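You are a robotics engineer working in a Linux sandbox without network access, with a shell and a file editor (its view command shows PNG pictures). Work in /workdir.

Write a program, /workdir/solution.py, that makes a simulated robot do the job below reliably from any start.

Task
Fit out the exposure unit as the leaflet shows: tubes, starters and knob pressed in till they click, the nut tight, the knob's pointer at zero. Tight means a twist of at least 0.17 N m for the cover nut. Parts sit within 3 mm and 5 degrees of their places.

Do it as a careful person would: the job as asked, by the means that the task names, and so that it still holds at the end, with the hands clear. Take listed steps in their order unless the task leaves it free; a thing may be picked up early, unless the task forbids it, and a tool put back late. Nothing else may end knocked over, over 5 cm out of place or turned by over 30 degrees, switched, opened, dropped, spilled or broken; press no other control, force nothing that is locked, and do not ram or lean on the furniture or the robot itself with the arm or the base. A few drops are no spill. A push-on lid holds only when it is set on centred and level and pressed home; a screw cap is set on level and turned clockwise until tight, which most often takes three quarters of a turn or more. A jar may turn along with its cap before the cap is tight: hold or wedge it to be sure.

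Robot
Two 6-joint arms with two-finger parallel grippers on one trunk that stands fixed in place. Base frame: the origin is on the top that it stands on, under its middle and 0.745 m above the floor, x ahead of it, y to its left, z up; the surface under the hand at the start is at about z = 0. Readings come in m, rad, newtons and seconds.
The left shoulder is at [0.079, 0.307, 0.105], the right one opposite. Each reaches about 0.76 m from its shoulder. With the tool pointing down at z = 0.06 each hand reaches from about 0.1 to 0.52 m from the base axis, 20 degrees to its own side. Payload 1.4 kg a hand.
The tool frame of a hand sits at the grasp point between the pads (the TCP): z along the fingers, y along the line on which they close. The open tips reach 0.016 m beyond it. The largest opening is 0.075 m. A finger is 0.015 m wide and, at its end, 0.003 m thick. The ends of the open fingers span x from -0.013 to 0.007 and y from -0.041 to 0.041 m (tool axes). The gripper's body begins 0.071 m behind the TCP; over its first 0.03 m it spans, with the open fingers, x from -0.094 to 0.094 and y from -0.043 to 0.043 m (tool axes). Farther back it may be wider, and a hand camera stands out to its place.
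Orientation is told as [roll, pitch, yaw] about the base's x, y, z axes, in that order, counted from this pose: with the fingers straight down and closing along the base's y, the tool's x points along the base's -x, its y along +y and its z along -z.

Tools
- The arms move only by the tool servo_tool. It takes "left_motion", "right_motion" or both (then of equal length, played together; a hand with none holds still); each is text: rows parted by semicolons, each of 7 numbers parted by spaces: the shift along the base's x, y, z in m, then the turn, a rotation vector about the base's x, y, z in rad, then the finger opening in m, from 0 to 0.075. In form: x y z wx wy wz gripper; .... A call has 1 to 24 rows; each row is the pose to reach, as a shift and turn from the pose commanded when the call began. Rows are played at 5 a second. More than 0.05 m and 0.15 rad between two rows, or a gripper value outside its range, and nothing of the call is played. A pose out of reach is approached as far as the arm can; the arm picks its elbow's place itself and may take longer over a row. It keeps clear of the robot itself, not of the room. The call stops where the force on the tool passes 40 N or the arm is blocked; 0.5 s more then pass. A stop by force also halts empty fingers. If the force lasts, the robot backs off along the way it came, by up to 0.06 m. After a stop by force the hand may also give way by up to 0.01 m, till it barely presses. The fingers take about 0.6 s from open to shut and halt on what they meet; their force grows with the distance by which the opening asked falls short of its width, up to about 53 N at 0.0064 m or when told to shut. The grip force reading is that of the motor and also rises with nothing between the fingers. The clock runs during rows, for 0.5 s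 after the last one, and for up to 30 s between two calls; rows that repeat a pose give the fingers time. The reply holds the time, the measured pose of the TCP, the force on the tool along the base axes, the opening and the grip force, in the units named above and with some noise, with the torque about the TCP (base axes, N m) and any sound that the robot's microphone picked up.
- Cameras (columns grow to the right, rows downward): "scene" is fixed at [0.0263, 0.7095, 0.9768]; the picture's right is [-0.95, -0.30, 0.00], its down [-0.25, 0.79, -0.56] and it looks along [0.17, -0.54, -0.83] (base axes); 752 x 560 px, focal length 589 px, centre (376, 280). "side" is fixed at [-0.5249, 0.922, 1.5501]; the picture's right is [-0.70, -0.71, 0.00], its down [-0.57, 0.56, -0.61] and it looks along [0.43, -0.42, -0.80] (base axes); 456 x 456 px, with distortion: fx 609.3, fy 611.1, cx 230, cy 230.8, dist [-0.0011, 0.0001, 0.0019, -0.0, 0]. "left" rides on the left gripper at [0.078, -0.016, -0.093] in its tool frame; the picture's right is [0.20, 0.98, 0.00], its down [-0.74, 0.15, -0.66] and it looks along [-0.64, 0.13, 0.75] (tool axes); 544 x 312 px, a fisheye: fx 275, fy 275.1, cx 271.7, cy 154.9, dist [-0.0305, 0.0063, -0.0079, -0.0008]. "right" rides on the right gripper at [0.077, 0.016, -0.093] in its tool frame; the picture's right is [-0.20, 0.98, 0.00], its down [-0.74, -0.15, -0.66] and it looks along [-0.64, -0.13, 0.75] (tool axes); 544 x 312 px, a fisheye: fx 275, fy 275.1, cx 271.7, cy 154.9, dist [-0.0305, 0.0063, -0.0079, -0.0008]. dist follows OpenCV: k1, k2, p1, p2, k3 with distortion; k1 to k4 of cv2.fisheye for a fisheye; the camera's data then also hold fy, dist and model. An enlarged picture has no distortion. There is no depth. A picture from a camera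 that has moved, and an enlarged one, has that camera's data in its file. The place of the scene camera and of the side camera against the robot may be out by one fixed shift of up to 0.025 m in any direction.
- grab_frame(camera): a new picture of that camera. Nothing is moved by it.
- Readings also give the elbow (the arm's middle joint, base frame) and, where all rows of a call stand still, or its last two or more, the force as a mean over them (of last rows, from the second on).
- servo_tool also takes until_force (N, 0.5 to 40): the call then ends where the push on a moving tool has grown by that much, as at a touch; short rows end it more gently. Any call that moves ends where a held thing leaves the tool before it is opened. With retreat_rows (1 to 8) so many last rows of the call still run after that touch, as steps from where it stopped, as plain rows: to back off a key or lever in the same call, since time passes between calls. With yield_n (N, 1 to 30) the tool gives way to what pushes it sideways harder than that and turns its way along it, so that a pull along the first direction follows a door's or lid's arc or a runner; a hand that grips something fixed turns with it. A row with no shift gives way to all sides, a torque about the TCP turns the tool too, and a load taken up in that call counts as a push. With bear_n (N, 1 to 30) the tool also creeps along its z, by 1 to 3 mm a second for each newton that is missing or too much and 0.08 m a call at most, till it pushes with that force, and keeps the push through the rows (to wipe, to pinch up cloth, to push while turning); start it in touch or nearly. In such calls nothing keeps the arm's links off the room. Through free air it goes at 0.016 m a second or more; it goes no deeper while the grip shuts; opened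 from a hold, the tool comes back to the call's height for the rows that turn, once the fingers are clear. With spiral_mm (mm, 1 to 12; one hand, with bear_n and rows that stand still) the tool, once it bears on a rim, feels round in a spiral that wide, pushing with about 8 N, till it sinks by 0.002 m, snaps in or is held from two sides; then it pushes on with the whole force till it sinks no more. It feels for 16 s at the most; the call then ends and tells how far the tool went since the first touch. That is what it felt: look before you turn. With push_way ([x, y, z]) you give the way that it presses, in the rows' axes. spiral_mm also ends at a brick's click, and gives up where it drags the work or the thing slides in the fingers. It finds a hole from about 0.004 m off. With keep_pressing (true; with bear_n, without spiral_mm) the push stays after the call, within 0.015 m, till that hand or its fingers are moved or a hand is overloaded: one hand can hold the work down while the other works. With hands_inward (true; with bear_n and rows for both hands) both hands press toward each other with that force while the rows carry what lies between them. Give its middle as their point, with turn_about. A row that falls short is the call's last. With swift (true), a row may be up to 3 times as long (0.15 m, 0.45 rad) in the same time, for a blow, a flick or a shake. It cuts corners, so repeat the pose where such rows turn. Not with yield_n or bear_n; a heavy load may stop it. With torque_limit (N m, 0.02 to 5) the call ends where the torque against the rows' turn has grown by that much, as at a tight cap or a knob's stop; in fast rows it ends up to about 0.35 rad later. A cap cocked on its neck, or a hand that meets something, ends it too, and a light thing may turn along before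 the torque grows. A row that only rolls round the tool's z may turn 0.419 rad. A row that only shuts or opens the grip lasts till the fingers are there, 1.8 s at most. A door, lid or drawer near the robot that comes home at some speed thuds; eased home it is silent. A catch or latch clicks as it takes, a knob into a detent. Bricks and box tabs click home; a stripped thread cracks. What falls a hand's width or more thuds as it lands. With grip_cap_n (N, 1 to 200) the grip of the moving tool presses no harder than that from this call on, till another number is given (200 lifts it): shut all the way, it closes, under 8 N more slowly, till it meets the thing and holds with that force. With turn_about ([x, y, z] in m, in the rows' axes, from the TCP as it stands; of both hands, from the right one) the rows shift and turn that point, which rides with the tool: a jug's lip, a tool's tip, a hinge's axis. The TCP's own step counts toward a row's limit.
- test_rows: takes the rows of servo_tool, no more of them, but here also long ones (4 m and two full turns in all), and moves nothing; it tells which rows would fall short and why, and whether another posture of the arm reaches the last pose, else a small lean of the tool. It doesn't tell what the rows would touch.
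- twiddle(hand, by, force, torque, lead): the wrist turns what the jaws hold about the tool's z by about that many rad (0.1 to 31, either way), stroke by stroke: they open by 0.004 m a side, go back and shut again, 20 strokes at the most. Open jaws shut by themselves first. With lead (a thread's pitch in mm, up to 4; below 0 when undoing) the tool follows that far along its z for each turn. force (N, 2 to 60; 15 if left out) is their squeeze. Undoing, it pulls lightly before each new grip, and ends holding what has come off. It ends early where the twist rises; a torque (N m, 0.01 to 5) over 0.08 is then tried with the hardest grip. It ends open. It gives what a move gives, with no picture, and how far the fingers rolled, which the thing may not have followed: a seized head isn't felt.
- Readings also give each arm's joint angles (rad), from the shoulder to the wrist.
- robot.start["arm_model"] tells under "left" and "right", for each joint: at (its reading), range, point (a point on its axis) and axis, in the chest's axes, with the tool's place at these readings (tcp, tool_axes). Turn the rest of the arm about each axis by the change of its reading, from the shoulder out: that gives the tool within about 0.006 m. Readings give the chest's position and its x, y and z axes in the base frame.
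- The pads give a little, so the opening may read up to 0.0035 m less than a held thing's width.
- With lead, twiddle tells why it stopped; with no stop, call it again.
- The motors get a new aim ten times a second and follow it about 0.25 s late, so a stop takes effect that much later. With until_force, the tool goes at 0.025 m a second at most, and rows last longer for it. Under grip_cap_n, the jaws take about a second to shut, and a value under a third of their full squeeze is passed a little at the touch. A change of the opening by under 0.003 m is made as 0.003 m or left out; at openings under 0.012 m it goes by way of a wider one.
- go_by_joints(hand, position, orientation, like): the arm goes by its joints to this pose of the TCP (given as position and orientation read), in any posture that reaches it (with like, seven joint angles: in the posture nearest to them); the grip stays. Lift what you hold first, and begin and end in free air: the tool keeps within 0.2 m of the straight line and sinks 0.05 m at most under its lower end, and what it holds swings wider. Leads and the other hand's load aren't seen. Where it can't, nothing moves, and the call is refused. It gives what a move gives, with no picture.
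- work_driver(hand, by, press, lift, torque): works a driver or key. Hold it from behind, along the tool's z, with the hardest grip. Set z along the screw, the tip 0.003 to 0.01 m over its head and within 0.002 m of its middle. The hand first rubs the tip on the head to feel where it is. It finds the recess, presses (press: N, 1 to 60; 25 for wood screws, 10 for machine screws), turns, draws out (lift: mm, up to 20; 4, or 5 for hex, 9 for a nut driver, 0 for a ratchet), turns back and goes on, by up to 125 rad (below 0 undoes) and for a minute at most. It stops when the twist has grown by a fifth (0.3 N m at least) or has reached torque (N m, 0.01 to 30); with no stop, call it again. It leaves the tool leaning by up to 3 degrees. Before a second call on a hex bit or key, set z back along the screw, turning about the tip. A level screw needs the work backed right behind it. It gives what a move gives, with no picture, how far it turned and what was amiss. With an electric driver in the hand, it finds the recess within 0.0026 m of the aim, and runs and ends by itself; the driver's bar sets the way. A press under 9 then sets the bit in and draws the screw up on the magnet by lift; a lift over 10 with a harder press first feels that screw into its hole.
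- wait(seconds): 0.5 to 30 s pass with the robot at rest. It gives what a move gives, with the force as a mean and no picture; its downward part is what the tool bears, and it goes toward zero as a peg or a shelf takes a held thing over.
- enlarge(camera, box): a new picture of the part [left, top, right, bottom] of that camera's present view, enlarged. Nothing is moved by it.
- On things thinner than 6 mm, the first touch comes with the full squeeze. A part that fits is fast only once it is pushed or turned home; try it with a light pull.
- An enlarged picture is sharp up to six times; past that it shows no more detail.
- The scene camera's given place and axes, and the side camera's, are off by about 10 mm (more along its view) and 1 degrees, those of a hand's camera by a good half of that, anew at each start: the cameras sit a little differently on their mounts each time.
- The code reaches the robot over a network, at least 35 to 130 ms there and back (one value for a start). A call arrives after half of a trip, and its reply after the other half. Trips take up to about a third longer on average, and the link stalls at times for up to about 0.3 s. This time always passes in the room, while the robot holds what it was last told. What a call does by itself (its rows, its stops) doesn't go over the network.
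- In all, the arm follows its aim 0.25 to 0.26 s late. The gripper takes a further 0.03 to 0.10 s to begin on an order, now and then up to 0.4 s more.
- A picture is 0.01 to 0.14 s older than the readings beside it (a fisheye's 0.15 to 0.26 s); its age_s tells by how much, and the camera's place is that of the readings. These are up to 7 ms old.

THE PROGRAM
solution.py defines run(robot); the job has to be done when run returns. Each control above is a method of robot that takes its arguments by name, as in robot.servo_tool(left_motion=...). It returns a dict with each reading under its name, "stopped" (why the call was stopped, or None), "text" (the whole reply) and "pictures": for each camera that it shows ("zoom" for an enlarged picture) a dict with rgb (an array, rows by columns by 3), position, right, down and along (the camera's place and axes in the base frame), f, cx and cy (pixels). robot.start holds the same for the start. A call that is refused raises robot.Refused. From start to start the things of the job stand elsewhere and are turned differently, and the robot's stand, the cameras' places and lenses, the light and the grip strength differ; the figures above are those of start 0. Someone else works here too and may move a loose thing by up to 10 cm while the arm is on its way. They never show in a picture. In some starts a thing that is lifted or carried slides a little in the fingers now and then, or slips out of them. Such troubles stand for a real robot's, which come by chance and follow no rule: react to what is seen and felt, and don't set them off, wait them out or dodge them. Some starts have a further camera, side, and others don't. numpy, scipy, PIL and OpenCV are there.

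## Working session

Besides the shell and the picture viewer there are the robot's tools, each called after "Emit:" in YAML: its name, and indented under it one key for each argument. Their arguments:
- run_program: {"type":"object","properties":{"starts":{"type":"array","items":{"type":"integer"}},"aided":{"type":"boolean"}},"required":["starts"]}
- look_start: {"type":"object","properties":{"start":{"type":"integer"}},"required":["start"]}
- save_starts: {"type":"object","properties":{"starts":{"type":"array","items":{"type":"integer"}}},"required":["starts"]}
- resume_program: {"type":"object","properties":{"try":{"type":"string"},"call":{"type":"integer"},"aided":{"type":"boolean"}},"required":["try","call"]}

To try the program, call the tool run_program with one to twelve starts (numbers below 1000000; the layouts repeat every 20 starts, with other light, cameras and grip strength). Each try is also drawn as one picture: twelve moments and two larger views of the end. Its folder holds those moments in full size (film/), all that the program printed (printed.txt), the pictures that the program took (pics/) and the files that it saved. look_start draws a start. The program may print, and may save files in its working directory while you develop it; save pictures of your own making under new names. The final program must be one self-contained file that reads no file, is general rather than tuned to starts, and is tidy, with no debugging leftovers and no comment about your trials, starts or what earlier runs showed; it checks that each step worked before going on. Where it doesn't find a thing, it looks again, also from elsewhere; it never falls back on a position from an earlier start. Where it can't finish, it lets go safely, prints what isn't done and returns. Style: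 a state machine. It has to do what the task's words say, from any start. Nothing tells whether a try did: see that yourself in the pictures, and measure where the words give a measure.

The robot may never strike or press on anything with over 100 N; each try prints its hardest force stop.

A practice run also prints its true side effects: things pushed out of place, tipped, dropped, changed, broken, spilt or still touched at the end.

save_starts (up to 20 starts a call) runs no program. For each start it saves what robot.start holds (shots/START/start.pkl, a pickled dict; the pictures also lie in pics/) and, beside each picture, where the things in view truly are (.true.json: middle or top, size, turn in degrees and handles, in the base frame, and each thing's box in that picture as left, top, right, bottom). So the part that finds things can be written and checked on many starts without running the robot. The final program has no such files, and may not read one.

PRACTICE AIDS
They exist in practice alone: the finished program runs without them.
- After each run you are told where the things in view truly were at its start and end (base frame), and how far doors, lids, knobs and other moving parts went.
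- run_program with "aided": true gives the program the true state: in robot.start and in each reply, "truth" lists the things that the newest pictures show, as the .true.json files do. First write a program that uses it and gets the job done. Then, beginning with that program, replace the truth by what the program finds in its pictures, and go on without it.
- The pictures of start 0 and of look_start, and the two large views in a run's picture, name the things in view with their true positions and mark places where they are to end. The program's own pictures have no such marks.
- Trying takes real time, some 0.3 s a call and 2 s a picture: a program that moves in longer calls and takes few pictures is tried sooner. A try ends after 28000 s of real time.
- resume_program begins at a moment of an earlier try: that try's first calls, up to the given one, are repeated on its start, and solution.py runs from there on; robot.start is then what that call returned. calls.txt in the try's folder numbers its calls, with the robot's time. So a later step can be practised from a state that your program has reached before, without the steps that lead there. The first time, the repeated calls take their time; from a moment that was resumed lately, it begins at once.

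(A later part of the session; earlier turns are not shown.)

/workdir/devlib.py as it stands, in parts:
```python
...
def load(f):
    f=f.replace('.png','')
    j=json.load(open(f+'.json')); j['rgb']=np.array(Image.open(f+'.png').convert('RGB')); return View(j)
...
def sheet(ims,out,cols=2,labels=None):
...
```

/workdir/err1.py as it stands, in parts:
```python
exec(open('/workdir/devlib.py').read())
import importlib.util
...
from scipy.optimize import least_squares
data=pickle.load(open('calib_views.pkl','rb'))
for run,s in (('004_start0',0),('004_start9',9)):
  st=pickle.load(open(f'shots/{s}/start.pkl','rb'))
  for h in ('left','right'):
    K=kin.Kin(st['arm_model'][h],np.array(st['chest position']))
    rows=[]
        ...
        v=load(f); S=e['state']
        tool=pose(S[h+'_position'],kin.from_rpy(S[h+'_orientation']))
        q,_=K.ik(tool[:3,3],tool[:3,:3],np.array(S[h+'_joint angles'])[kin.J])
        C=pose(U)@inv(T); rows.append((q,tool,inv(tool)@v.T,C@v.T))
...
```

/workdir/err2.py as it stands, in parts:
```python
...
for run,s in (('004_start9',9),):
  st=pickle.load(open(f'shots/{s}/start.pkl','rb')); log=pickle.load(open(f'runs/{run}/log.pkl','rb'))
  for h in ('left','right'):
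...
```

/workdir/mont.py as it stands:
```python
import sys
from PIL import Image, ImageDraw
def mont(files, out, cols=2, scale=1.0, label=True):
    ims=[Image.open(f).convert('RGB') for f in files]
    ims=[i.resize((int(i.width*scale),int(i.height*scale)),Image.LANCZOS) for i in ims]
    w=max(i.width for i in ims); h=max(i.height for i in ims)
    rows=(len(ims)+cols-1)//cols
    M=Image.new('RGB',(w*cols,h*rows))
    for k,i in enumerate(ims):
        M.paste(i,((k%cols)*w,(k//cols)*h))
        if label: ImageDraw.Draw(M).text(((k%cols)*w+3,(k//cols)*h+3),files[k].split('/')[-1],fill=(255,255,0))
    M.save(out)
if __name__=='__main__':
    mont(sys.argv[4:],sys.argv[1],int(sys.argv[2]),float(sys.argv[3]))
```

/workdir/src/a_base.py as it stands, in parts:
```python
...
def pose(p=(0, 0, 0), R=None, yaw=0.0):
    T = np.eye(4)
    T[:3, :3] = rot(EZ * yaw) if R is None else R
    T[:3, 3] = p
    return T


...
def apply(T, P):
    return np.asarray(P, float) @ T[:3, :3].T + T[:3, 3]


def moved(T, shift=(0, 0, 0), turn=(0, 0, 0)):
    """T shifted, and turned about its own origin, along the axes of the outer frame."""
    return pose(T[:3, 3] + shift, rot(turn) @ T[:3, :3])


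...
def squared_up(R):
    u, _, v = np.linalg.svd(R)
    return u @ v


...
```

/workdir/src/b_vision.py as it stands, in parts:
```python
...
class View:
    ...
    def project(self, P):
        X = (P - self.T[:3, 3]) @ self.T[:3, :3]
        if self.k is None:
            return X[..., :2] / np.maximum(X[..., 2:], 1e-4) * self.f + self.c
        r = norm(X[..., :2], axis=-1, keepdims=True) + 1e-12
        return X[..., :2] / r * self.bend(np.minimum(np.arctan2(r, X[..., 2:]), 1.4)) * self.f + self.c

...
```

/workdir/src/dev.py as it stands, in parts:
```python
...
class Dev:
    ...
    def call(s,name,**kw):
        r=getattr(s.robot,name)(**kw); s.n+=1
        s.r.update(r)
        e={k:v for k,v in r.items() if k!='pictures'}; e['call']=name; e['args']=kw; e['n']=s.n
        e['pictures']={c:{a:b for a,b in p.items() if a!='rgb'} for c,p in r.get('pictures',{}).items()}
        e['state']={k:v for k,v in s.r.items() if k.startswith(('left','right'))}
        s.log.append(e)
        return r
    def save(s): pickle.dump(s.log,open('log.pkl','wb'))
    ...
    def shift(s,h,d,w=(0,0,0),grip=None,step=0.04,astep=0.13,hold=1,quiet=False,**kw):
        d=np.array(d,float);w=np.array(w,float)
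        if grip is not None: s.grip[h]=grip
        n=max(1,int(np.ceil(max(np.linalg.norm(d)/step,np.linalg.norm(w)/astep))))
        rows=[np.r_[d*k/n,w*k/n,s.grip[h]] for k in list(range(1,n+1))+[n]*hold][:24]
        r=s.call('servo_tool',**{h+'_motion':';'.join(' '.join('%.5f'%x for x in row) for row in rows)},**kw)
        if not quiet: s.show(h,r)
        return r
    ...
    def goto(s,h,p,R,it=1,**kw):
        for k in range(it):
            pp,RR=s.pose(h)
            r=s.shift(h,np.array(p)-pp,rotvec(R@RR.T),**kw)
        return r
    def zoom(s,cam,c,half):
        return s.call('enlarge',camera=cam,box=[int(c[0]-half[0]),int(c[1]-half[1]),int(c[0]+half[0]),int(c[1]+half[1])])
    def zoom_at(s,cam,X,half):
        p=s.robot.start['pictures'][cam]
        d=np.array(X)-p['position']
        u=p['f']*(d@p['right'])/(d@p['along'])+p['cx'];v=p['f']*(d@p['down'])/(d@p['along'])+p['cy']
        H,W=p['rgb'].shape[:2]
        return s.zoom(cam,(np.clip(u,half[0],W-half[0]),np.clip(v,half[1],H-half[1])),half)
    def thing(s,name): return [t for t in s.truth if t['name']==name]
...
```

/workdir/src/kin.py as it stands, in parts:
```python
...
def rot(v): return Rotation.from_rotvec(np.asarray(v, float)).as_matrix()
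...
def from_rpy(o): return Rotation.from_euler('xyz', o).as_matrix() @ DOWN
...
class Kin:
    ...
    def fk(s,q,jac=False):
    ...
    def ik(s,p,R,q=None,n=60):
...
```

```bash
cd /workdir; cat > err3.py <<'EOF'
exec(open('/workdir/devlib.py').read())
sys.path.insert(0,'src'); import kin
from scipy.optimize import least_squares
data=pickle.load(open('calib_views.pkl','rb'))
for run,s in (('004_start0',0),('004_start9',9)):
  st=pickle.load(open(f'shots/{s}/start.pkl','rb')); log=pickle.load(open(f'runs/{run}/log.pkl','rb'))
  for h in ('left','right'):
    K=kin.Kin(st['arm_model'][h],np.array(st['chest position']))
    cmd=pose(st[h+'_position'],kin.from_rpy(st[h+'_orientation'])); cmds={}
    for e in log:
        if h+'_motion' in e['args']:
            row=np.array(e['args'][h+'_motion'].split(';')[-1].split(),float); cmd=moved(cmd,row[:3],row[3:6])
        cmds[e['n']]=cmd
    rows=[]
    for (r,f,e,U),T in data:
        if r!=run or e['args']['camera']!=h: continue
        v=load(f); S=e['state']
        tool=pose(S[h+'_position'],kin.from_rpy(S[h+'_orientation']))
        if not rows: Ms=[]
        Ms.append(inv(tool)@v.T)
        C=pose(U)@inv(T); rows.append([v.T,C@v.T,np.array(S[h+'_joint angles'])[kin.J],cmds[e['n']],tool])
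    M=pose(np.mean([m[:3,3] for m in Ms],0),squared_up(np.mean([m[:3,:3] for m in Ms],0)))
    if run=='004_start0': print(h,'M',repr(M))
    D=[]
    for cam,true,q,cmd,tool0 in rows:
        tool=cam@inv(M)
        q,_=K.ik(tool[:3,3],tool[:3,:3],q); qc,_=K.ik(cmd[:3,3],cmd[:3,:3],q)
        p,R,Jm,Ps,As=K.fk(q,True)
        masses=[(1.0,(Ps[1]+Ps[2])/2,1),(0.9,(Ps[2]+Ps[3])/2,2),(0.45,Ps[3],2),(0.4,Ps[4],3),(0.9,Ps[5]+0.05*R[:,2],5)]
        tau=np.array([sum(As[i]@np.cross(c-Ps[i],[0,0,-9.8*m]) for m,c,j in masses if j>=i) for i in range(6)])
        D.append((q,np.clip((qc-q)/[.003,.012,.012,.012,.012,.012],-1,1),tau,true))
    print(run,h)
    def model(x,d,mode):
        q,sg,tau,_=d
        dq=x[:6]+x[12:18]*tau+(x[24:30]*sg if mode>0 else 0)+(x[30:36]*np.tanh(tau/.05) if mode>1 else 0)
        p,R=K.fk(q+dq)
        return pose(x[18:21],rot(x[21:24]))@pose(p,R)@M@pose(x[6:9],rot(x[9:12]))
    for mode in (0,1,2):
        def res(x): return np.r_[np.concatenate([gap(d[3],model(x,d,mode))*[1,1,1,.2,.2,.2]/.0003 for d in D]),x[:6]/.04,x[6:9]/.004,x[9:12]/.007,x[12:18]/[.001,.002,.003,.02,.02,.001],x[18:21]/.006,x[21:24]/.015,x[24:]/.01]
        s_=least_squares(res,np.zeros(36)); x=s_.x; E=np.array([gap(d[3],model(x,d,mode)) for d in D])
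        print(' mode',mode,'rms',E.std(0)*1000)
        if mode: print('   dq',x[:6],'mount',x[6:12],'\n   comp',x[12:18],'base',x[18:24],'\n   play',x[24:30],x[30:])
EOF
python3 err3.py
```

```text
left M array([[ 0.2032, -0.7397, -0.6415,  0.0776],
       [ 0.9791,  0.1536,  0.133 , -0.0164],
       [ 0.0002, -0.6551,  0.7555, -0.0933],
       [ 0.    ,  0.    ,  0.    ,  1.    ]])
004_start0 left
 mode 0 rms [0.4723 0.5726 0.5317 4.2176 2.8044 6.544 ]
 mode 1 rms [0.3513 0.4008 0.3622 2.8394 1.989  2.3504]
   dq [ 0.0108  0.0026 -0.0033 -0.066  -0.0064  0.0194] mount [-0.0015  0.0034 -0.004  -0.0012 -0.0041 -0.0036] 
   comp [-0.      0.001   0.0012  0.0116  0.0143  0.    ] base [-0.0083  0.0003  0.0018 -0.0018 -0.0161  0.0141] 
   play [-0.0019 -0.0007 -0.0004 -0.0027 -0.0057 -0.0061] [0. 0. 0. 0. 0. 0.]
 mode 2 rms [0.3123 0.4119 0.3728 2.4221 1.9477 2.3894]
   dq [ 0.011   0.0026 -0.0019 -0.0663 -0.0076  0.0196] mount [-0.0014  0.0035 -0.0039 -0.0019 -0.0035 -0.0031] 
   comp [-0.      0.0009  0.0008  0.0087  0.0152  0.    ] base [-0.0082  0.0004  0.0014 -0.0015 -0.0165  0.014 ] 
   play [-0.0017 -0.0006 -0.0003 -0.0023 -0.0056 -0.006 ] [-0.      0.0002 -0.0001  0.0036  0.0002  0.    ]
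right M array([[-0.2039, -0.7385, -0.6427,  0.0771],
       [ 0.979 , -0.155 , -0.1326,  0.0164],
       [-0.0017, -0.6562,  0.7546, -0.0928],
       [ 0.    ,  0.    ,  0.    ,  1.    ]])
004_start0 right
 mode 0 rms [ 0.6978  0.7385  0.3056  1.3487  3.1554 10.1117]
 mode 1 rms [0.5989 0.2965 0.3365 1.4524 3.058  4.1091]
   dq [ 0.0213 -0.0006 -0.0056 -0.0419  0.0469 -0.0804] mount [-0.0035 -0.0041 -0.0064  0.0003 -0.0082 -0.0089] 
   comp [-0.      0.001  -0.0006  0.0171  0.0188  0.    ] base [-0.0067  0.0039  0.0013  0.0026 -0.0128 -0.0081] 
   play [-0.003  -0.0004  0.001  -0.0025 -0.0058 -0.0088] [0. 0. 0. 0. 0. 0.]
 mode 2 rms [0.6117 0.2963 0.3251 1.4039 3.1013 4.0583]
   dq [ 0.0211 -0.0005 -0.0047 -0.0397  0.047  -0.0805] mount [-0.0035 -0.0041 -0.0064  0.0006 -0.0082 -0.0089] 
   comp [-0.      0.001  -0.0007  0.0174  0.0099  0.    ] base [-0.0067  0.0041  0.0015  0.0031 -0.0132 -0.0081] 
   play [-0.003  -0.0005  0.0009 -0.0024 -0.0061 -0.0088] [-0.     -0.     -0.0003 -0.0025  0.0014  0.    ]
004_start9 left
 mode 0 rms [ 1.0715  1.5103  0.6503  5.7577  4.7115 12.0424]
 mode 1 rms [0.5859 0.6333 0.355  2.67   3.4836 4.6711]
   dq [-0.0028  0.0011 -0.0032 -0.021  -0.0505  0.0407] mount [ 0.0022 -0.0052 -0.0014  0.0047  0.0023 -0.0006] 
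   comp [-0.      0.001  -0.0002  0.0125  0.0143  0.    ] base [-0.0025  0.0062 -0.0022  0.0074 -0.0105  0.0075] 
   play [-0.0021 -0.0005 -0.0002 -0.0058 -0.0073 -0.0121] [0. 0. 0. 0. 0. 0.]
 mode 2 rms [0.5534 0.635  0.3401 2.8976 3.1094 4.7211]
   dq [-0.0025  0.0009 -0.0017 -0.0129 -0.0511  0.0409] mount [ 0.0022 -0.0051 -0.0014  0.0045  0.0025 -0.0004] 
   comp [ 0.      0.001  -0.0005  0.0139  0.0328  0.    ] base [-0.0026  0.0064 -0.0023  0.0079 -0.0098  0.0076] 
   play [-0.0021 -0.0005 -0.0001 -0.0057 -0.0076 -0.0121] [ 0.      0.0001 -0.0001 -0.0088 -0.003   0.    ]
004_start9 right
 mode 0 rms [ 1.0878  0.9879  0.6158  4.482   5.4381 17.3704]
 mode 1 rms [0.6696 0.5794 0.4599 2.9688 4.5857 5.1469]
   dq [-0.0268 -0.0056  0.0553  0.0043 -0.0147 -0.0141] mount [ 0.0041  0.0006  0.0066 -0.0051 -0.0087 -0.0101] 
   comp [-0.     -0.0003  0.0028 -0.0017  0.02   -0.    ] base [ 0.011  -0.0021  0.0145 -0.0072  0.0054  0.0158] 
   play [-0.0021  0.0001  0.0007 -0.0049 -0.0038 -0.016 ] [0. 0. 0. 0. 0. 0.]
 mode 2 rms [0.6644 0.5782 0.4665 2.9897 4.571  5.1144]
   dq [-0.0269 -0.0053  0.053   0.0035 -0.0148 -0.0141] mount [ 0.0041  0.0006  0.0066 -0.0054 -0.0087 -0.0101] 
   comp [ 0.     -0.0002  0.0027 -0.0016  0.0286 -0.    ] base [ 0.0111 -0.0021  0.0144 -0.007   0.0049  0.016 ] 
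   play [-0.0021  0.      0.0007 -0.0049 -0.0035 -0.016 ] [ 0.     -0.0003  0.0033  0.0012 -0.0012 -0.    ]
```

```bash
cd /workdir
cat > exp3.py <<'EOF'
def run(robot):
    D=Dev(robot)
    def look(h,X,yaw,tilt,back,box):
        R=T(yaw,tilt); s=1 if h=='left' else -1
        p=np.array(X)-R@(np.array([0.078,-0.016*s,-0.093])+back*np.array([-0.5,0.1*s,0.86]))
        D.goto(h,p,R,it=1)
        r=D.call('enlarge',camera=h,box=box)
    B=[116,0,428,312]; C=[182,10,362,190]
    D.goto('left',[0.3,0.3,0.14],T(0,10))
    for g in (0.075,0.03,0.0):
        D.shift('left',[0,0,0],grip=g,hold=3)
        D.call('enlarge',camera='left',box=[162,60,382,280])
    D.shift('left',[0,0,0],grip=0.075,hold=3)
    nut=D.thing('cover nut')[0]['centre']; st=D.thing('lamp starter')
    look('right',nut,60,0,0.2,C); look('right',nut,110,0,0.2,C);
    look('right',st[1]['centre'],30,5,0.2,C)
    look('right',D.thing('timer knob')[0]['centre'],30,5,0.2,C)
    look('right',D.thing('reflector')[0]['centre'],10,15,0.27,B)
    look('right',D.thing('reflector')[0]['centre'],70,15,0.27,B)
    look('right',D.thing('timer cover')[0]['centre'],60,25,0.24,B)
    look('right',D.thing('timer cover')[0]['centre'],20,25,0.24,B)
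    D.goto('right',[0.25,-0.1,0.16],T(60,20))
    look('left',D.thing('framed pane')[0]['centre'],30,20,0.3,B)
    look('left',D.thing('framed pane')[0]['centre'],60,20,0.3,B)
    look('left',[0.27,0.575,0.03],90,10,0.24,B)
    look('left',[0.27,0.5,0.03],10,10,0.22,B)
    D.goto('left',[0.22,0.16,0.1],T(0,0),it=2)
    D.goto('right',[0.22,-0.02,0.10],T(90,30),it=2)
    D.call('enlarge',camera='right',box=B)
    D.call('enlarge',camera='left',box=B)
    D.goto('left',[0.22,0.16,0.1],T(-90,0),it=2)
    D.call('enlarge',camera='right',box=B)
    D.call('enlarge',camera='left',box=B)
    D.save()
EOF
cat src/kin.py src/dev.py exp3.py > solution.py
```

```text
(no output)
```

Emit:
run_program:
  starts: [5]
  aided: true

```text
start 5: the program ran to its end; ended at 50 s after 43 calls; force stops 0; side effects: none; picture: runs/005_start5/film.png
truly, at the start (base frame, m): reflector middle [0.465, -0.142, 0.021], turned -15.0 degrees; timer cover middle [0.44, 0.033, 0.022], turned -90.0 degrees; framed pane middle [0.534, 0.647, 0.018], turned -106.0 degrees; cover nut middle [0.165, -0.05, 0.011], turned 75.0 degrees; timer knob middle [0.235, -0.125, 0.018], turned -160.0 degrees; ultraviolet tube middle [0.216, 0.575, 0.028], turned -90.0 degrees; lamp starter middle [0.256, 0.057, 0.02], turned -159.0 degrees; ultraviolet tube middle [0.252, 0.575, 0.028], turned -90.0 degrees; lamp starter middle [0.297, -0.001, 0.02], turned -59.0 degrees; ultraviolet tube middle [0.288, 0.575, 0.028], turned -90.0 degrees; lamp starter middle [0.307, -0.155, 0.02], turned 14.0 degrees; ultraviolet tube middle [0.324, 0.575, 0.028], turned -90.0 degrees; lamp starter middle [0.28, -0.202, 0.02], turned -108.0 degrees; exposure unit middle [0.38, 0.25, 0.042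], turned -90.0 degrees; exposure unit job board middle [0.47, 0.25, 0.005], turned -90.0 degrees; exposure unit leaflet middle [0.651, 0.25, 0.142], turned -90.0 degrees
truly, at the end (base frame, m): reflector middle [0.465, -0.142, 0.021], turned -15.0 degrees; timer cover middle [0.44, 0.033, 0.022], turned -90.0 degrees; framed pane middle [0.534, 0.647, 0.018], turned -106.0 degrees; cover nut middle [0.165, -0.05, 0.011], turned 75.0 degrees; timer knob middle [0.235, -0.125, 0.018], turned -160.0 degrees; ultraviolet tube middle [0.216, 0.575, 0.028], turned -90.0 degrees; lamp starter middle [0.256, 0.057, 0.02], turned -159.0 degrees; ultraviolet tube middle [0.252, 0.575, 0.028], turned -90.0 degrees; lamp starter middle [0.297, -0.001, 0.02], turned -59.0 degrees; ultraviolet tube middle [0.288, 0.575, 0.028], turned -90.0 degrees; lamp starter middle [0.307, -0.155, 0.02], turned 14.0 degrees; ultraviolet tube middle [0.324, 0.575, 0.028], turned -90.0 degrees; lamp starter middle [0.28, -0.202, 0.02], turned -108.0 degrees; exposure unit middle [0.38, 0.25, 0.042], turned -90.0 degrees; exposure unit job board middle [0.47, 0.25, 0.005], turned -90.0 degrees; exposure unit leaflet middle [0.651, 0.25, 0.142], turned -90.0 degrees
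0 
6 t 6.3 left [0.2998, 0.2959, 0.1417] [-0.012, -0.171, 0.005] F [-0.3, 0.0, 0.7] T [-0.01, 0.03, 0.01] g 0.0 42.6 
8 t 8.3 left [0.3, 0.296, 0.1414] [-0.012, -0.171, 0.005] F [0.9, -0.7, 1.0] T [0.0, 0.0, -0.01] g 0.0749 0.1 
9 t 10.9 right [0.146, -0.0733, 0.0897] [0.012, 0.018, 1.059] F [-1.3, -3.3, -0.9] T [-0.03, 0.07, 0.01] g 0.0749 0.0 
11 t 13.2 right [0.1725, -0.0687, 0.0889] [0.007, -0.009, 1.881] F [1.2, 0.4, 0.1] T [0.01, 0.01, -0.02] g 0.0749 0.2 
13 t 16.4 right [0.2671, -0.0083, 0.0985] [-0.006, -0.103, 0.576] F [-1.8, -2.4, -1.5] T [0.02, 0.01, 0.05] g 0.0749 0.0 
15 t 18.1 right [0.2109, -0.135, 0.095] [-0.021, -0.072, 0.495] F [0.0, 2.2, 1.6] T [-0.03, 0.03, 0.0] g 0.0749 0.1 
17 t 20.1 right [0.3706, -0.1472, 0.1392] [0.016, -0.274, 0.187] F [-2.7, -0.4, -1.4] T [0.01, -0.03, 0.02] g 0.0749 0.0 
19 t 22.6 right [0.4248, -0.2262, 0.1412] [-0.026, -0.253, 1.198] F [-2.6, -0.5, -2.5] T [-0.04, -0.02, -0.03] g 0.0749 0.1 
21 t 24.6 right [0.3926, -0.0377, 0.1176] [0.009, -0.459, 1.087] F [1.1, -0.4, 2.0] T [0.01, 0.03, 0.0] g 0.0749 0.1 
23 t 26.8 right [0.3556, 0.0093, 0.0978] [0.016, -0.422, 0.341] F [-2.5, -3.6, -2.2] T [0.04, -0.04, 0.02] g 0.0749 0.1 
25 t 28.9 right [0.2546, -0.0912, 0.1627] [-0.026, -0.366, 1.021] F [1.0, 1.7, 0.8] T [0.03, -0.04, -0.04] g 0.0749 0.0 
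26 t 31.3 left [0.4343, 0.5759, 0.1531] [0.035, -0.38, 0.499] F [-2.4, -2.8, -1.9] T [0.03, -0.03, -0.02] g 0.0749 0.0 
28 t 33.3 left [0.4853, 0.5345, 0.1435] [-0.037, -0.322, 1.053] F [-0.8, 0.3, -0.6] T [0.0, -0.04, -0.04] g 0.0749 0.0 
30 t 35.4 left [0.2808, 0.5161, 0.1349] [0.0, -0.201, 1.567] F [0.5, 0.1, 0.0] T [0.03, -0.01, -0.03] g 0.0749 0.1 
32 t 38.5 left [0.2221, 0.4861, 0.1184] [0.028, -0.143, 0.202] F [0.7, 3.0, 0.7] T [0.04, 0.02, 0.03] g 0.0749 0.1 
34 t 41.3 left [0.2096, 0.162, 0.0972] [-0.004, 0.014, -0.026] F [-2.2, 2.2, -1.2] T [0.02, 0.01, -0.05] g 0.0749 0.2 
35 t 42.3 left [0.219, 0.1559, 0.1008] [-0.007, 0.0, -0.002] F [-1.5, 1.7, -0.3] T [-0.01, 0.02, 0.03] g 0.0749 0.0 
36 t 44.1 right [0.2193, -0.0282, 0.104] [-0.003, -0.506, 1.553] F [0.3, 0.4, 0.6] T [-0.06, -0.01, -0.06] g 0.0749 0.0 
37 t 45.2 right [0.2205, -0.0204, 0.0983] [0.007, -0.522, 1.572] F [0.6, 0.1, 0.7] T [-0.09, 0.03, -0.06] g 0.0749 0.2 
40 t 48.8 left [0.2302, 0.1573, 0.1021] [-0.002, -0.016, -1.532] F [1.1, -1.4, 0.3] T [0.0, 0.01, 0.02] g 0.0749 0.1 
41 t 49.9 left [0.2194, 0.1583, 0.1002] [-0.002, -0.012, -1.581] F [1.0, -0.4, 1.1] T [-0.03, 0.04, 0.01] g 0.0749 0.1
```

```bash
cd /workdir; R=$(ls -d runs/*start5|tail -1); ls $R/pics/*zoom.png | wc -l;  python3 mont.py pics/m.png 3 1 $(ls $R/pics/*zoom.png | head -9); python3 mont.py pics/m2.png 4 0.85 $(ls $R/pics/*zoom.png | tail -n +10); grep -v "g 0.075 0.. $" $R/printed.txt | cut -c1-300
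```

```text
19
1 t 1.4 left [0.2991, 0.2951, 0.1421] [-0.016, -0.167, 0.005] F [1.2, 0.0, 1.3] T [-0.03, 0.04, 0.03] g 0.0749 0.0 
2 t 2.8 left [0.2999, 0.2954, 0.1421] [-0.014, -0.171, 0.005] F [2.0, -0.5, 1.5] T [-0.03, 0.02, 0.01] g 0.0749 0.1 
4 t 4.6 left [0.2999, 0.296, 0.1417] [-0.012, -0.171, 0.005] F [1.9, -0.5, 1.3] T [-0.05, 0.01, 0.02] g 0.03 0.0 
6 t 6.3 left [0.2998, 0.2959, 0.1417] [-0.012, -0.171, 0.005] F [-0.3, 0.0, 0.7] T [-0.01, 0.03, 0.01] g 0.0 42.6 
8 t 8.3 left [0.3, 0.296, 0.1414] [-0.012, -0.171, 0.005] F [0.9, -0.7, 1.0] T [0.0, 0.0, -0.01] g 0.0749 0.1 
9 t 10.9 right [0.146, -0.0733, 0.0897] [0.012, 0.018, 1.059] F [-1.3, -3.3, -0.9] T [-0.03, 0.07, 0.01] g 0.0749 0.0 
11 t 13.2 right [0.1725, -0.0687, 0.0889] [0.007, -0.009, 1.881] F [1.2, 0.4, 0.1] T [0.01, 0.01, -0.02] g 0.0749 0.2 
13 t 16.4 right [0.2671, -0.0083, 0.0985] [-0.006, -0.103, 0.576] F [-1.8, -2.4, -1.5] T [0.02, 0.01, 0.05] g 0.0749 0.0 
15 t 18.1 right [0.2109, -0.135, 0.095] [-0.021, -0.072, 0.495] F [0.0, 2.2, 1.6] T [-0.03, 0.03, 0.0] g 0.0749 0.1 
17 t 20.1 right [0.3706, -0.1472, 0.1392] [0.016, -0.274, 0.187] F [-2.7, -0.4, -1.4] T [0.01, -0.03, 0.02] g 0.0749 0.0 
19 t 22.6 right [0.4248, -0.2262, 0.1412] [-0.026, -0.253, 1.198] F [-2.6, -0.5, -2.5] T [-0.04, -0.02, -0.03] g 0.0749 0.1 
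21 t 24.6 right [0.3926, -0.0377, 0.1176] [0.009, -0.459, 1.087] F [1.1, -0.4, 2.0] T [0.01, 0.03, 0.0] g 0.0749 0.1 
23 t 26.8 right [0.3556, 0.0093, 0.0978] [0.016, -0.422, 0.341] F [-2.5, -3.6, -2.2] T [0.04, -0.04, 0.02] g 0.0749 0.1 
25 t 28.9 right [0.2546, -0.0912, 0.1627] [-0.026, -0.366, 1.021] F [1.0, 1.7, 0.8] T [0.03, -0.04, -0.04] g 0.0749 0.0 
26 t 31.3 left [0.4343, 0.5759, 0.1531] [0.035, -0.38, 0.499] F [-2.4, -2.8, -1.9] T [0.03, -0.03, -0.02] g 0.0749 0.0 
28 t 33.3 left [0.4853, 0.5345, 0.1435] [-0.037, -0.322, 1.053] F [-0.8, 0.3, -0.6] T [0.0, -0.04, -0.04] g 0.0749 0.0 
30 t 35.4 left [0.2808, 0.5161, 0.1349] [0.0, -0.201, 1.567] F [0.5, 0.1, 0.0] T [0.03, -0.01, -0.03] g 0.0749 0.1 
32 t 38.5 left [0.2221, 0.4861, 0.1184] [0.028, -0.143, 0.202] F [0.7, 3.0, 0.7] T [0.04, 0.02, 0.03] g 0.0749 0.1 
34 t 41.3 left [0.2096, 0.162, 0.0972] [-0.004, 0.014, -0.026] F [-2.2, 2.2, -1.2] T [0.02, 0.01, -0.05] g 0.0749 0.2 
35 t 42.3 left [0.219, 0.1559, 0.1008] [-0.007, 0.0, -0.002] F [-1.5, 1.7, -0.3] T [-0.01, 0.02, 0.03] g 0.0749 0.0 
36 t 44.1 right [0.2193, -0.0282, 0.104] [-0.003, -0.506, 1.553] F [0.3, 0.4, 0.6] T [-0.06, -0.01, -0.06] g 0.0749 0.0 
37 t 45.2 right [0.2205, -0.0204, 0.0983] [0.007, -0.522, 1.572] F [0.6, 0.1, 0.7] T [-0.09, 0.03, -0.06] g 0.0749 0.2 
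40 t 48.8 left [0.2302, 0.1573, 0.1021] [-0.002, -0.016, -1.532] F [1.1, -1.4, 0.3] T [0.0, 0.01, 0.02] g 0.0749 0.1 
41 t 49.9 left [0.2194, 0.1583, 0.1002] [-0.002, -0.012, -1.581] F [1.0, -0.4, 1.1] T [-0.03, 0.04, 0.01] g 0.0749 0.1 
```

View /workdir/pics/m.png

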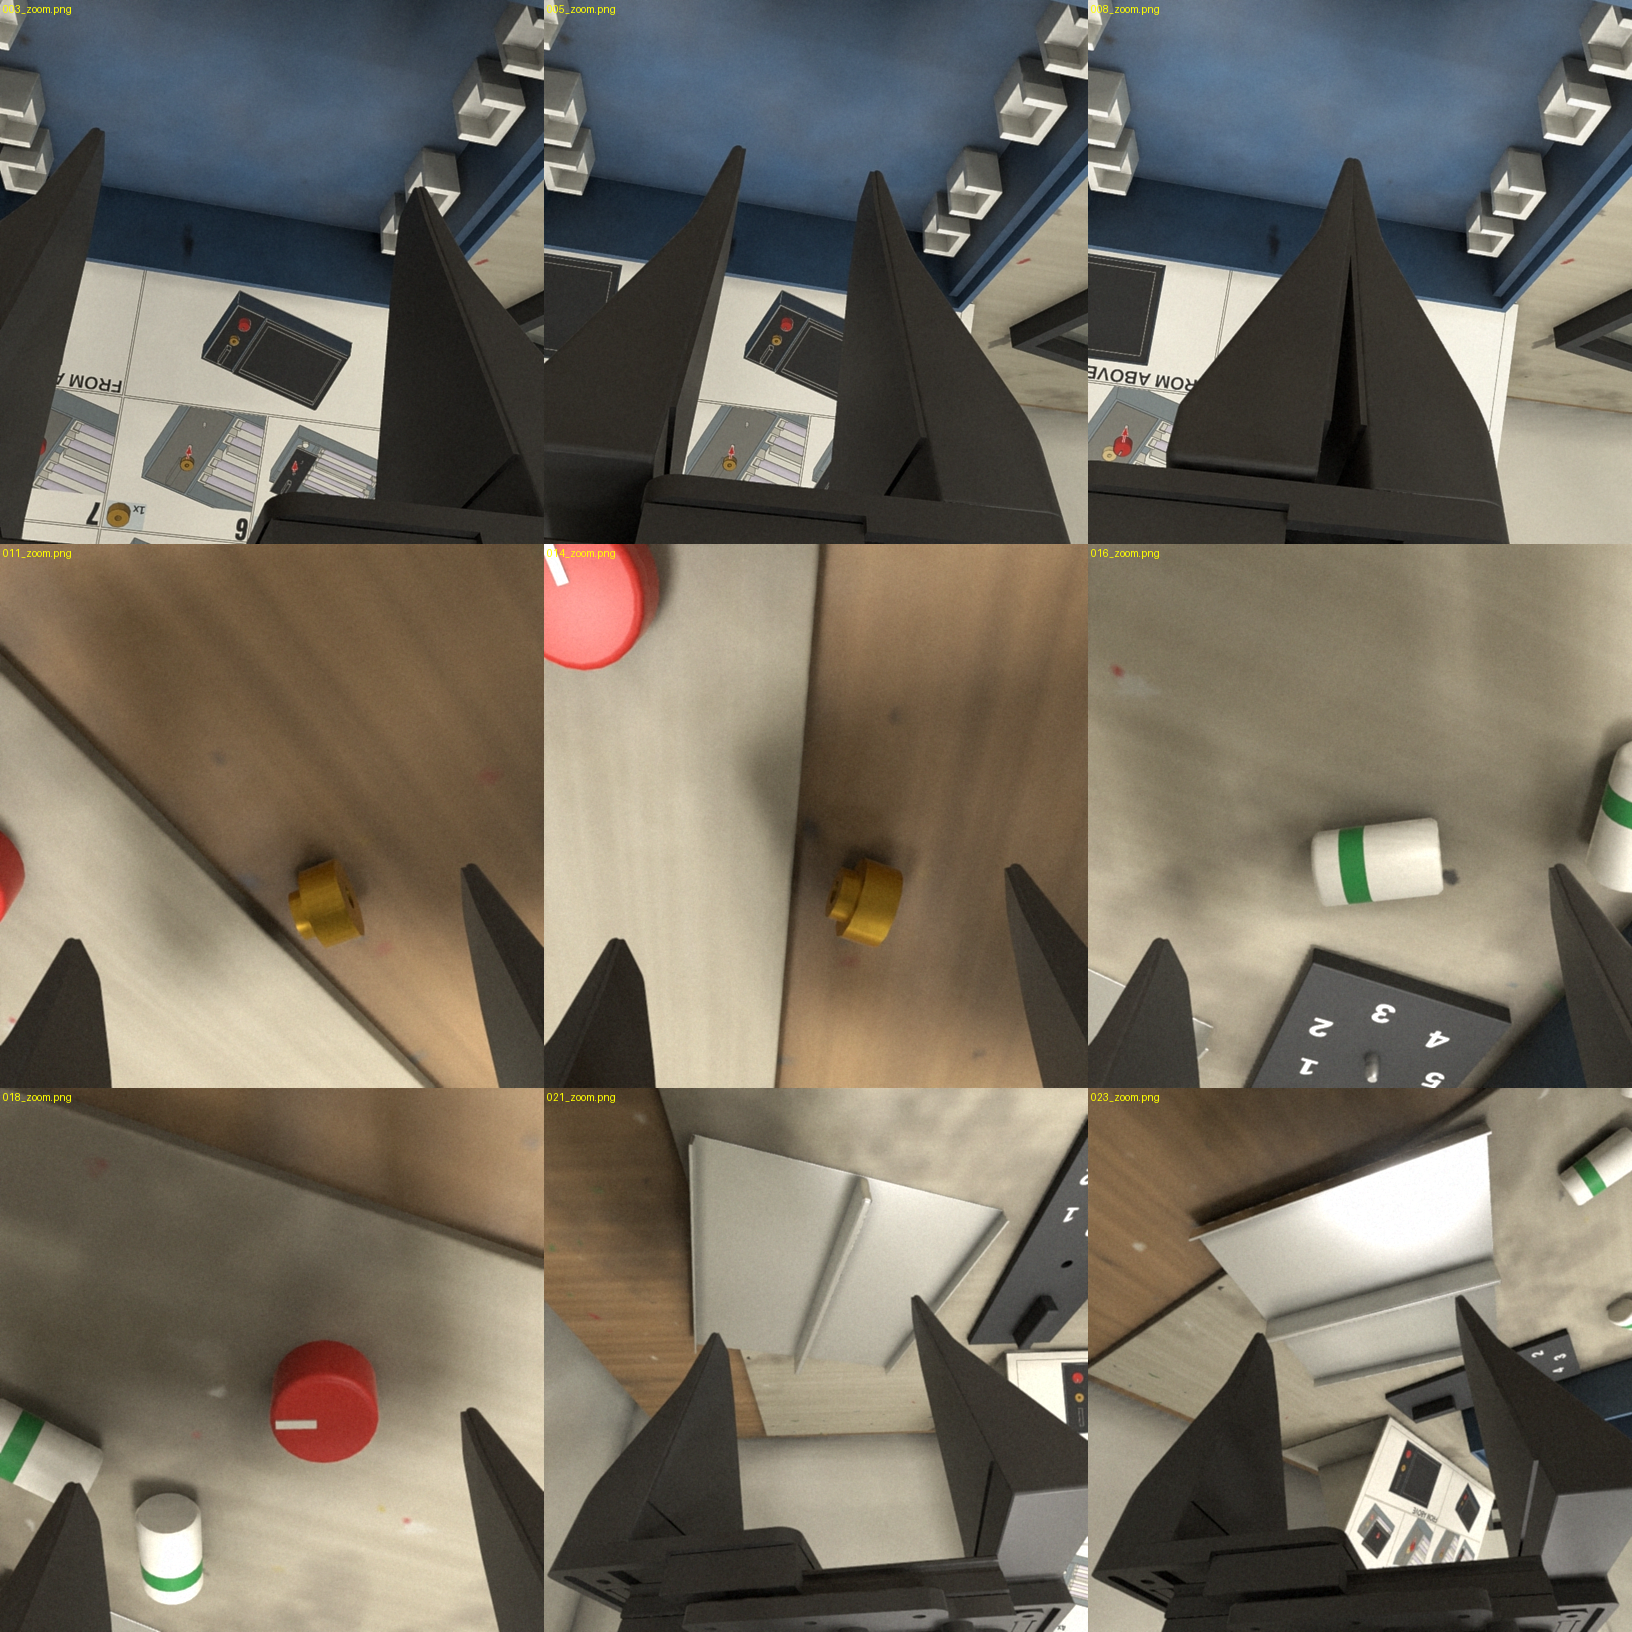

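View /workdir/pics/m2.png

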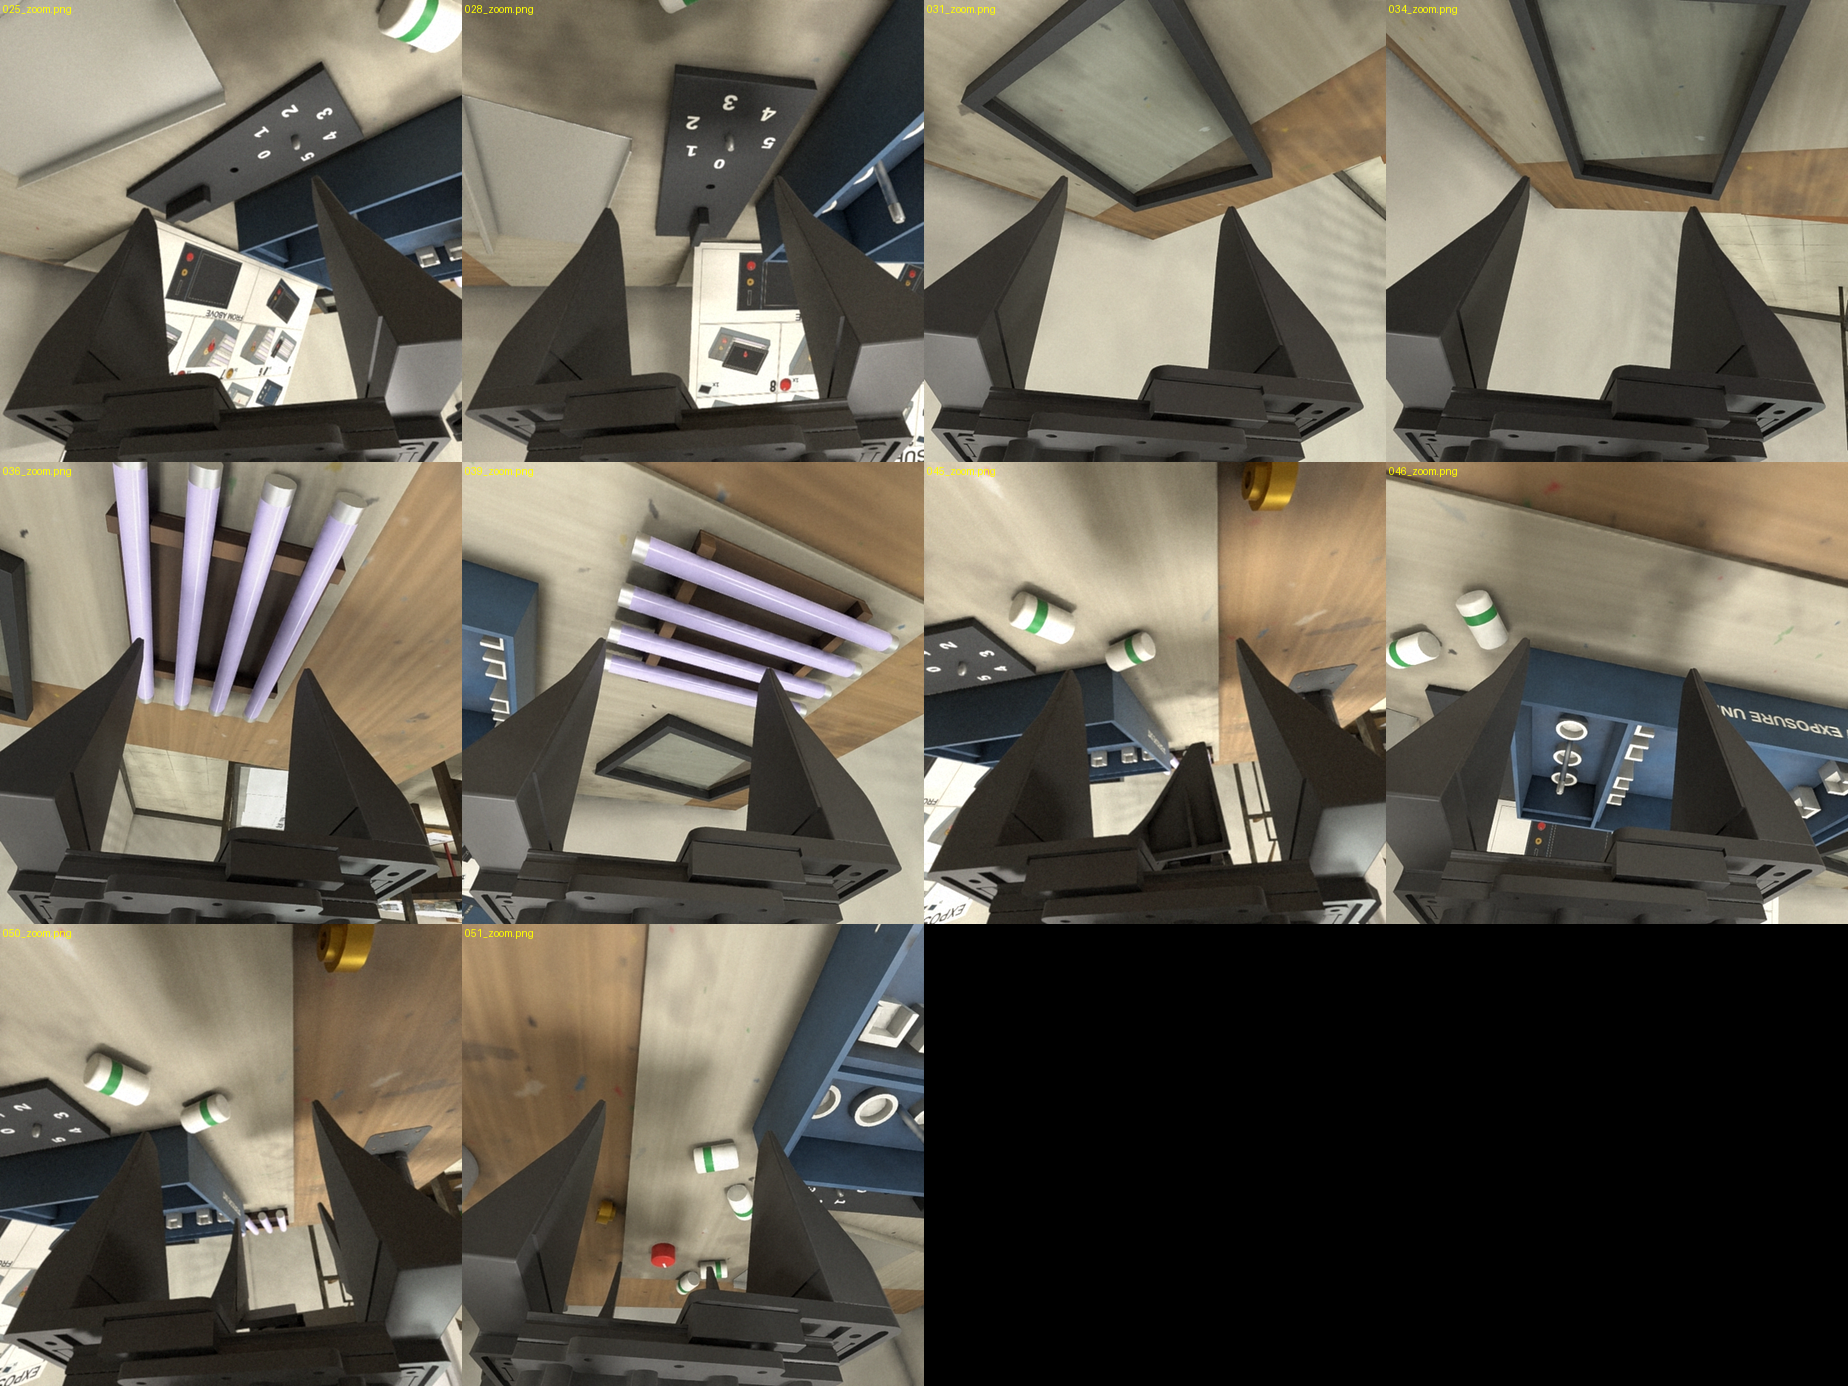

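```bash
cd /workdir; cat > exp4.py <<'EOF'
def run(robot):
    D=Dev(robot)
    cam=robot.start['pictures']['scene']['position']
    def aim(p,axis,sign):
        v=cam-np.array(p); v/=np.linalg.norm(v); z=np.array([0,0,-1.0]); z=z-v*(z@v); z/=np.linalg.norm(z)
        if axis==1: y=sign*v; x=np.cross(y,z)
        else: x=sign*v; y=np.cross(z,x)
        return np.array([x,y,z]).T
    p=np.array([0.25,0.5,0.2])
    D.goto('left',[0.25,0.45,0.16],T(30,15))
    D.goto('left',p,aim(p,1,1),it=3)
    D.zoom_at('scene',p+[0,0,0.06],(80,60))
    p=np.array([0.2,0.55,0.2])
    D.goto('left',p,T(70,30))
    D.goto('left',p,aim(p,0,-1),it=3)
    D.zoom_at('scene',p+[0,0,0.04],(63,47))
    D.shift('left',[0,0,0],grip=0.02,hold=3)
    D.zoom_at('scene',p+[0,0,0.04],(63,47))
    D.save()
EOF
cat src/kin.py src/dev.py exp4.py > solution.py
```

```text
(no output)
```

Emit:
run_program:
  starts: [16]
  aided: true

```text
start 16: the program ran to its end; ended at 13 s after 12 calls; force stops 0; side effects: none; picture: runs/006_start16/film.png
truly, at the start (base frame, m): reflector middle [0.483, -0.2, 0.021], turned 92.0 degrees; timer cover middle [0.44, 0.033, 0.022], turned -90.0 degrees; framed pane middle [0.515, 0.61, 0.018], turned -91.0 degrees; cover nut middle [0.216, -0.03, 0.017], turned -113.0 degrees; timer knob middle [0.208, -0.139, 0.018], turned 5.0 degrees; ultraviolet tube middle [0.216, 0.575, 0.028], turned -90.0 degrees; lamp starter middle [0.268, 0.006, 0.02], turned -144.0 degrees; ultraviolet tube middle [0.252, 0.575, 0.028], turned -90.0 degrees; lamp starter middle [0.295, -0.079, 0.027], turned -90.0 degrees; ultraviolet tube middle [0.288, 0.575, 0.028], turned -90.0 degrees; lamp starter middle [0.302, -0.117, 0.02], turned -149.0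 degrees; ultraviolet tube middle [0.324, 0.575, 0.028], turned -90.0 degrees; lamp starter middle [0.288, -0.171, 0.02], turned 43.0 degrees; exposure unit middle [0.38, 0.25, 0.042], turned -90.0 degrees; exposure unit job board middle [0.47, 0.25, 0.005], turned -90.0 degrees; exposure unit leaflet middle [0.651, 0.25, 0.142], turned -90.0 degrees
truly, at the end (base frame, m): reflector middle [0.483, -0.2, 0.021], turned 92.0 degrees; timer cover middle [0.44, 0.033, 0.022], turned -90.0 degrees; framed pane middle [0.515, 0.61, 0.018], turned -91.0 degrees; cover nut middle [0.216, -0.03, 0.017], turned -113.0 degrees; timer knob middle [0.208, -0.139, 0.018], turned 5.0 degrees; ultraviolet tube middle [0.216, 0.575, 0.028], turned -90.0 degrees; lamp starter middle [0.268, 0.006, 0.02], turned -144.0 degrees; ultraviolet tube middle [0.252, 0.575, 0.028], turned -90.0 degrees; lamp starter middle [0.295, -0.079, 0.027], turned -90.0 degrees; ultraviolet tube middle [0.288, 0.575, 0.028], turned -90.0 degrees; lamp starter middle [0.302, -0.117, 0.02], turned -149.0 degrees; ultraviolet tube middle [0.324, 0.575, 0.028], turned -90.0 degrees; lamp starter middle [0.288, -0.171, 0.02], turned 43.0 degrees; tube rest middle [0.27, 0.575, 0.018], turned -90.0 degrees; exposure unit middle [0.38, 0.25, 0.042], turned -90.0 degrees
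1 t 2.0 left [0.2501, 0.4507, 0.1628] [0.011, -0.253, 0.534] F [2.3, 1.3, 3.1] T [-0.01, 0.03, 0.03] g 0.075 0.2 
2 t 3.6 left [0.2491, 0.4804, 0.1809] [0.333, -0.068, 0.762] F [-3.0, -0.2, -2.2] T [-0.03, -0.06, -0.01] g 0.075 0.2  left hand out of reach, approached as far as the arm can: row 5 (row 5: joint 4 at its end (1 is at the shoulder); short by 0.005 m and 0.052 rad)
3 t 4.4 left [0.2488, 0.4807, 0.1816] [0.342, -0.068, 0.77] F [-1.6, -0.1, -1.7] T [-0.05, -0.04, -0.05] g 0.075 0.1  left hand out of reach, approached as far as the arm can: row 1 (row 1: joint 4 at its end (1 is at the shoulder); short by 0.009 m and 0.105 rad)
4 t 5.1 left [0.2484, 0.4817, 0.1815] [0.351, -0.068, 0.775] F [-0.8, 0.1, -2.0] T [-0.03, -0.03, -0.03] g 0.075 0.2  left hand out of reach, approached as far as the arm can: row 1 (row 1: joint 4 at its end (1 is at the shoulder); short by 0.009 m and 0.087 rad)
6 t 7.1 left [0.2019, 0.5516, 0.2025] [0.028, -0.515, 1.232] F [1.3, 1.6, 2.3] T [-0.07, 0.0, 0.04] g 0.075 0.1 
7 t 9.7 left [0.1971, 0.5478, 0.1938] [-0.002, -0.602, 2.351] F [-2.6, -1.0, -2.4] T [0.02, -0.04, -0.02] g 0.075 0.2  left hand out of reach, approached as far as the arm can: row 10 (row 10: joint 4 at its end (1 is at the shoulder); short by 0.002 m and 0.157 rad)
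8 t 10.4 left [0.1977, 0.5483, 0.1939] [-0.012, -0.603, 2.373] F [-1.2, -1.4, -1.6] T [0.0, -0.04, -0.02] g 0.075 0.1  left hand out of reach, approached as far as the arm can: row 1 (row 1: joint 4 at its end (1 is at the shoulder); short by 0.004 m and 0.087 rad)
9 t 11.2 left [0.1979, 0.5485, 0.194] [-0.016, -0.604, 2.378] F [-1.7, -0.9, -1.7] T [0.01, -0.05, -0.03] g 0.075 0.1  left hand out of reach, approached as far as the arm can: row 1 (row 1: joint 4 at its end (1 is at the shoulder); short by 0.004 m and 0.07 rad)
11 t 13.0 left [0.1981, 0.5487, 0.1941] [-0.02, -0.604, 2.384] F [-2.8, -0.8, -1.8] T [-0.03, -0.04, -0.06] g 0.0203 0.0
```

```bash
cd /workdir; cat > /tmp/prof.py <<'EOF'
exec(open('/workdir/devlib.py').read())
sys.path.insert(0,'src'); import kin
R=sorted(glob.glob('runs/*start16'))[-1]
log=[e for e in pickle.load(open(R+'/log.pkl','rb')) if e['call']=='enlarge']
ims=[]
for f,e,ax in zip(sorted(glob.glob(R+'/pics/*zoom.png')),log,(0,1,1)):
    v=load(f);S=e['state'];T=pose(S['left_position'],kin.from_rpy(S['left_orientation']))
    a,z=np.meshgrid(np.arange(-.14,.14,.0004),np.arange(-.2,.05,.0004))
    P=np.zeros(a.shape+(3,));P[...,ax]=a;P[...,2]=z
    if ax==0: P[...,1]=0.04
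    im=cv2.remap(v.rgb,v.project(apply(T,P)).astype(np.float32),None,cv2.INTER_CUBIC)
    im=(255*(im/255.)**0.6).astype(np.uint8)
    for k in range(0,700,25):
        im[:,k:k+1]=im[:,k:k+1]*0.7+np.array([70,0,0])*(k%50==0); im[k:k+1]=im[k:k+1]*0.7+np.array([70,0,0])*(k%50==0)
    ims.append(im)
sheet(ims,'pics/m.png',3)
EOF
python3 /tmp/prof.py
```

```text
(no output)
```

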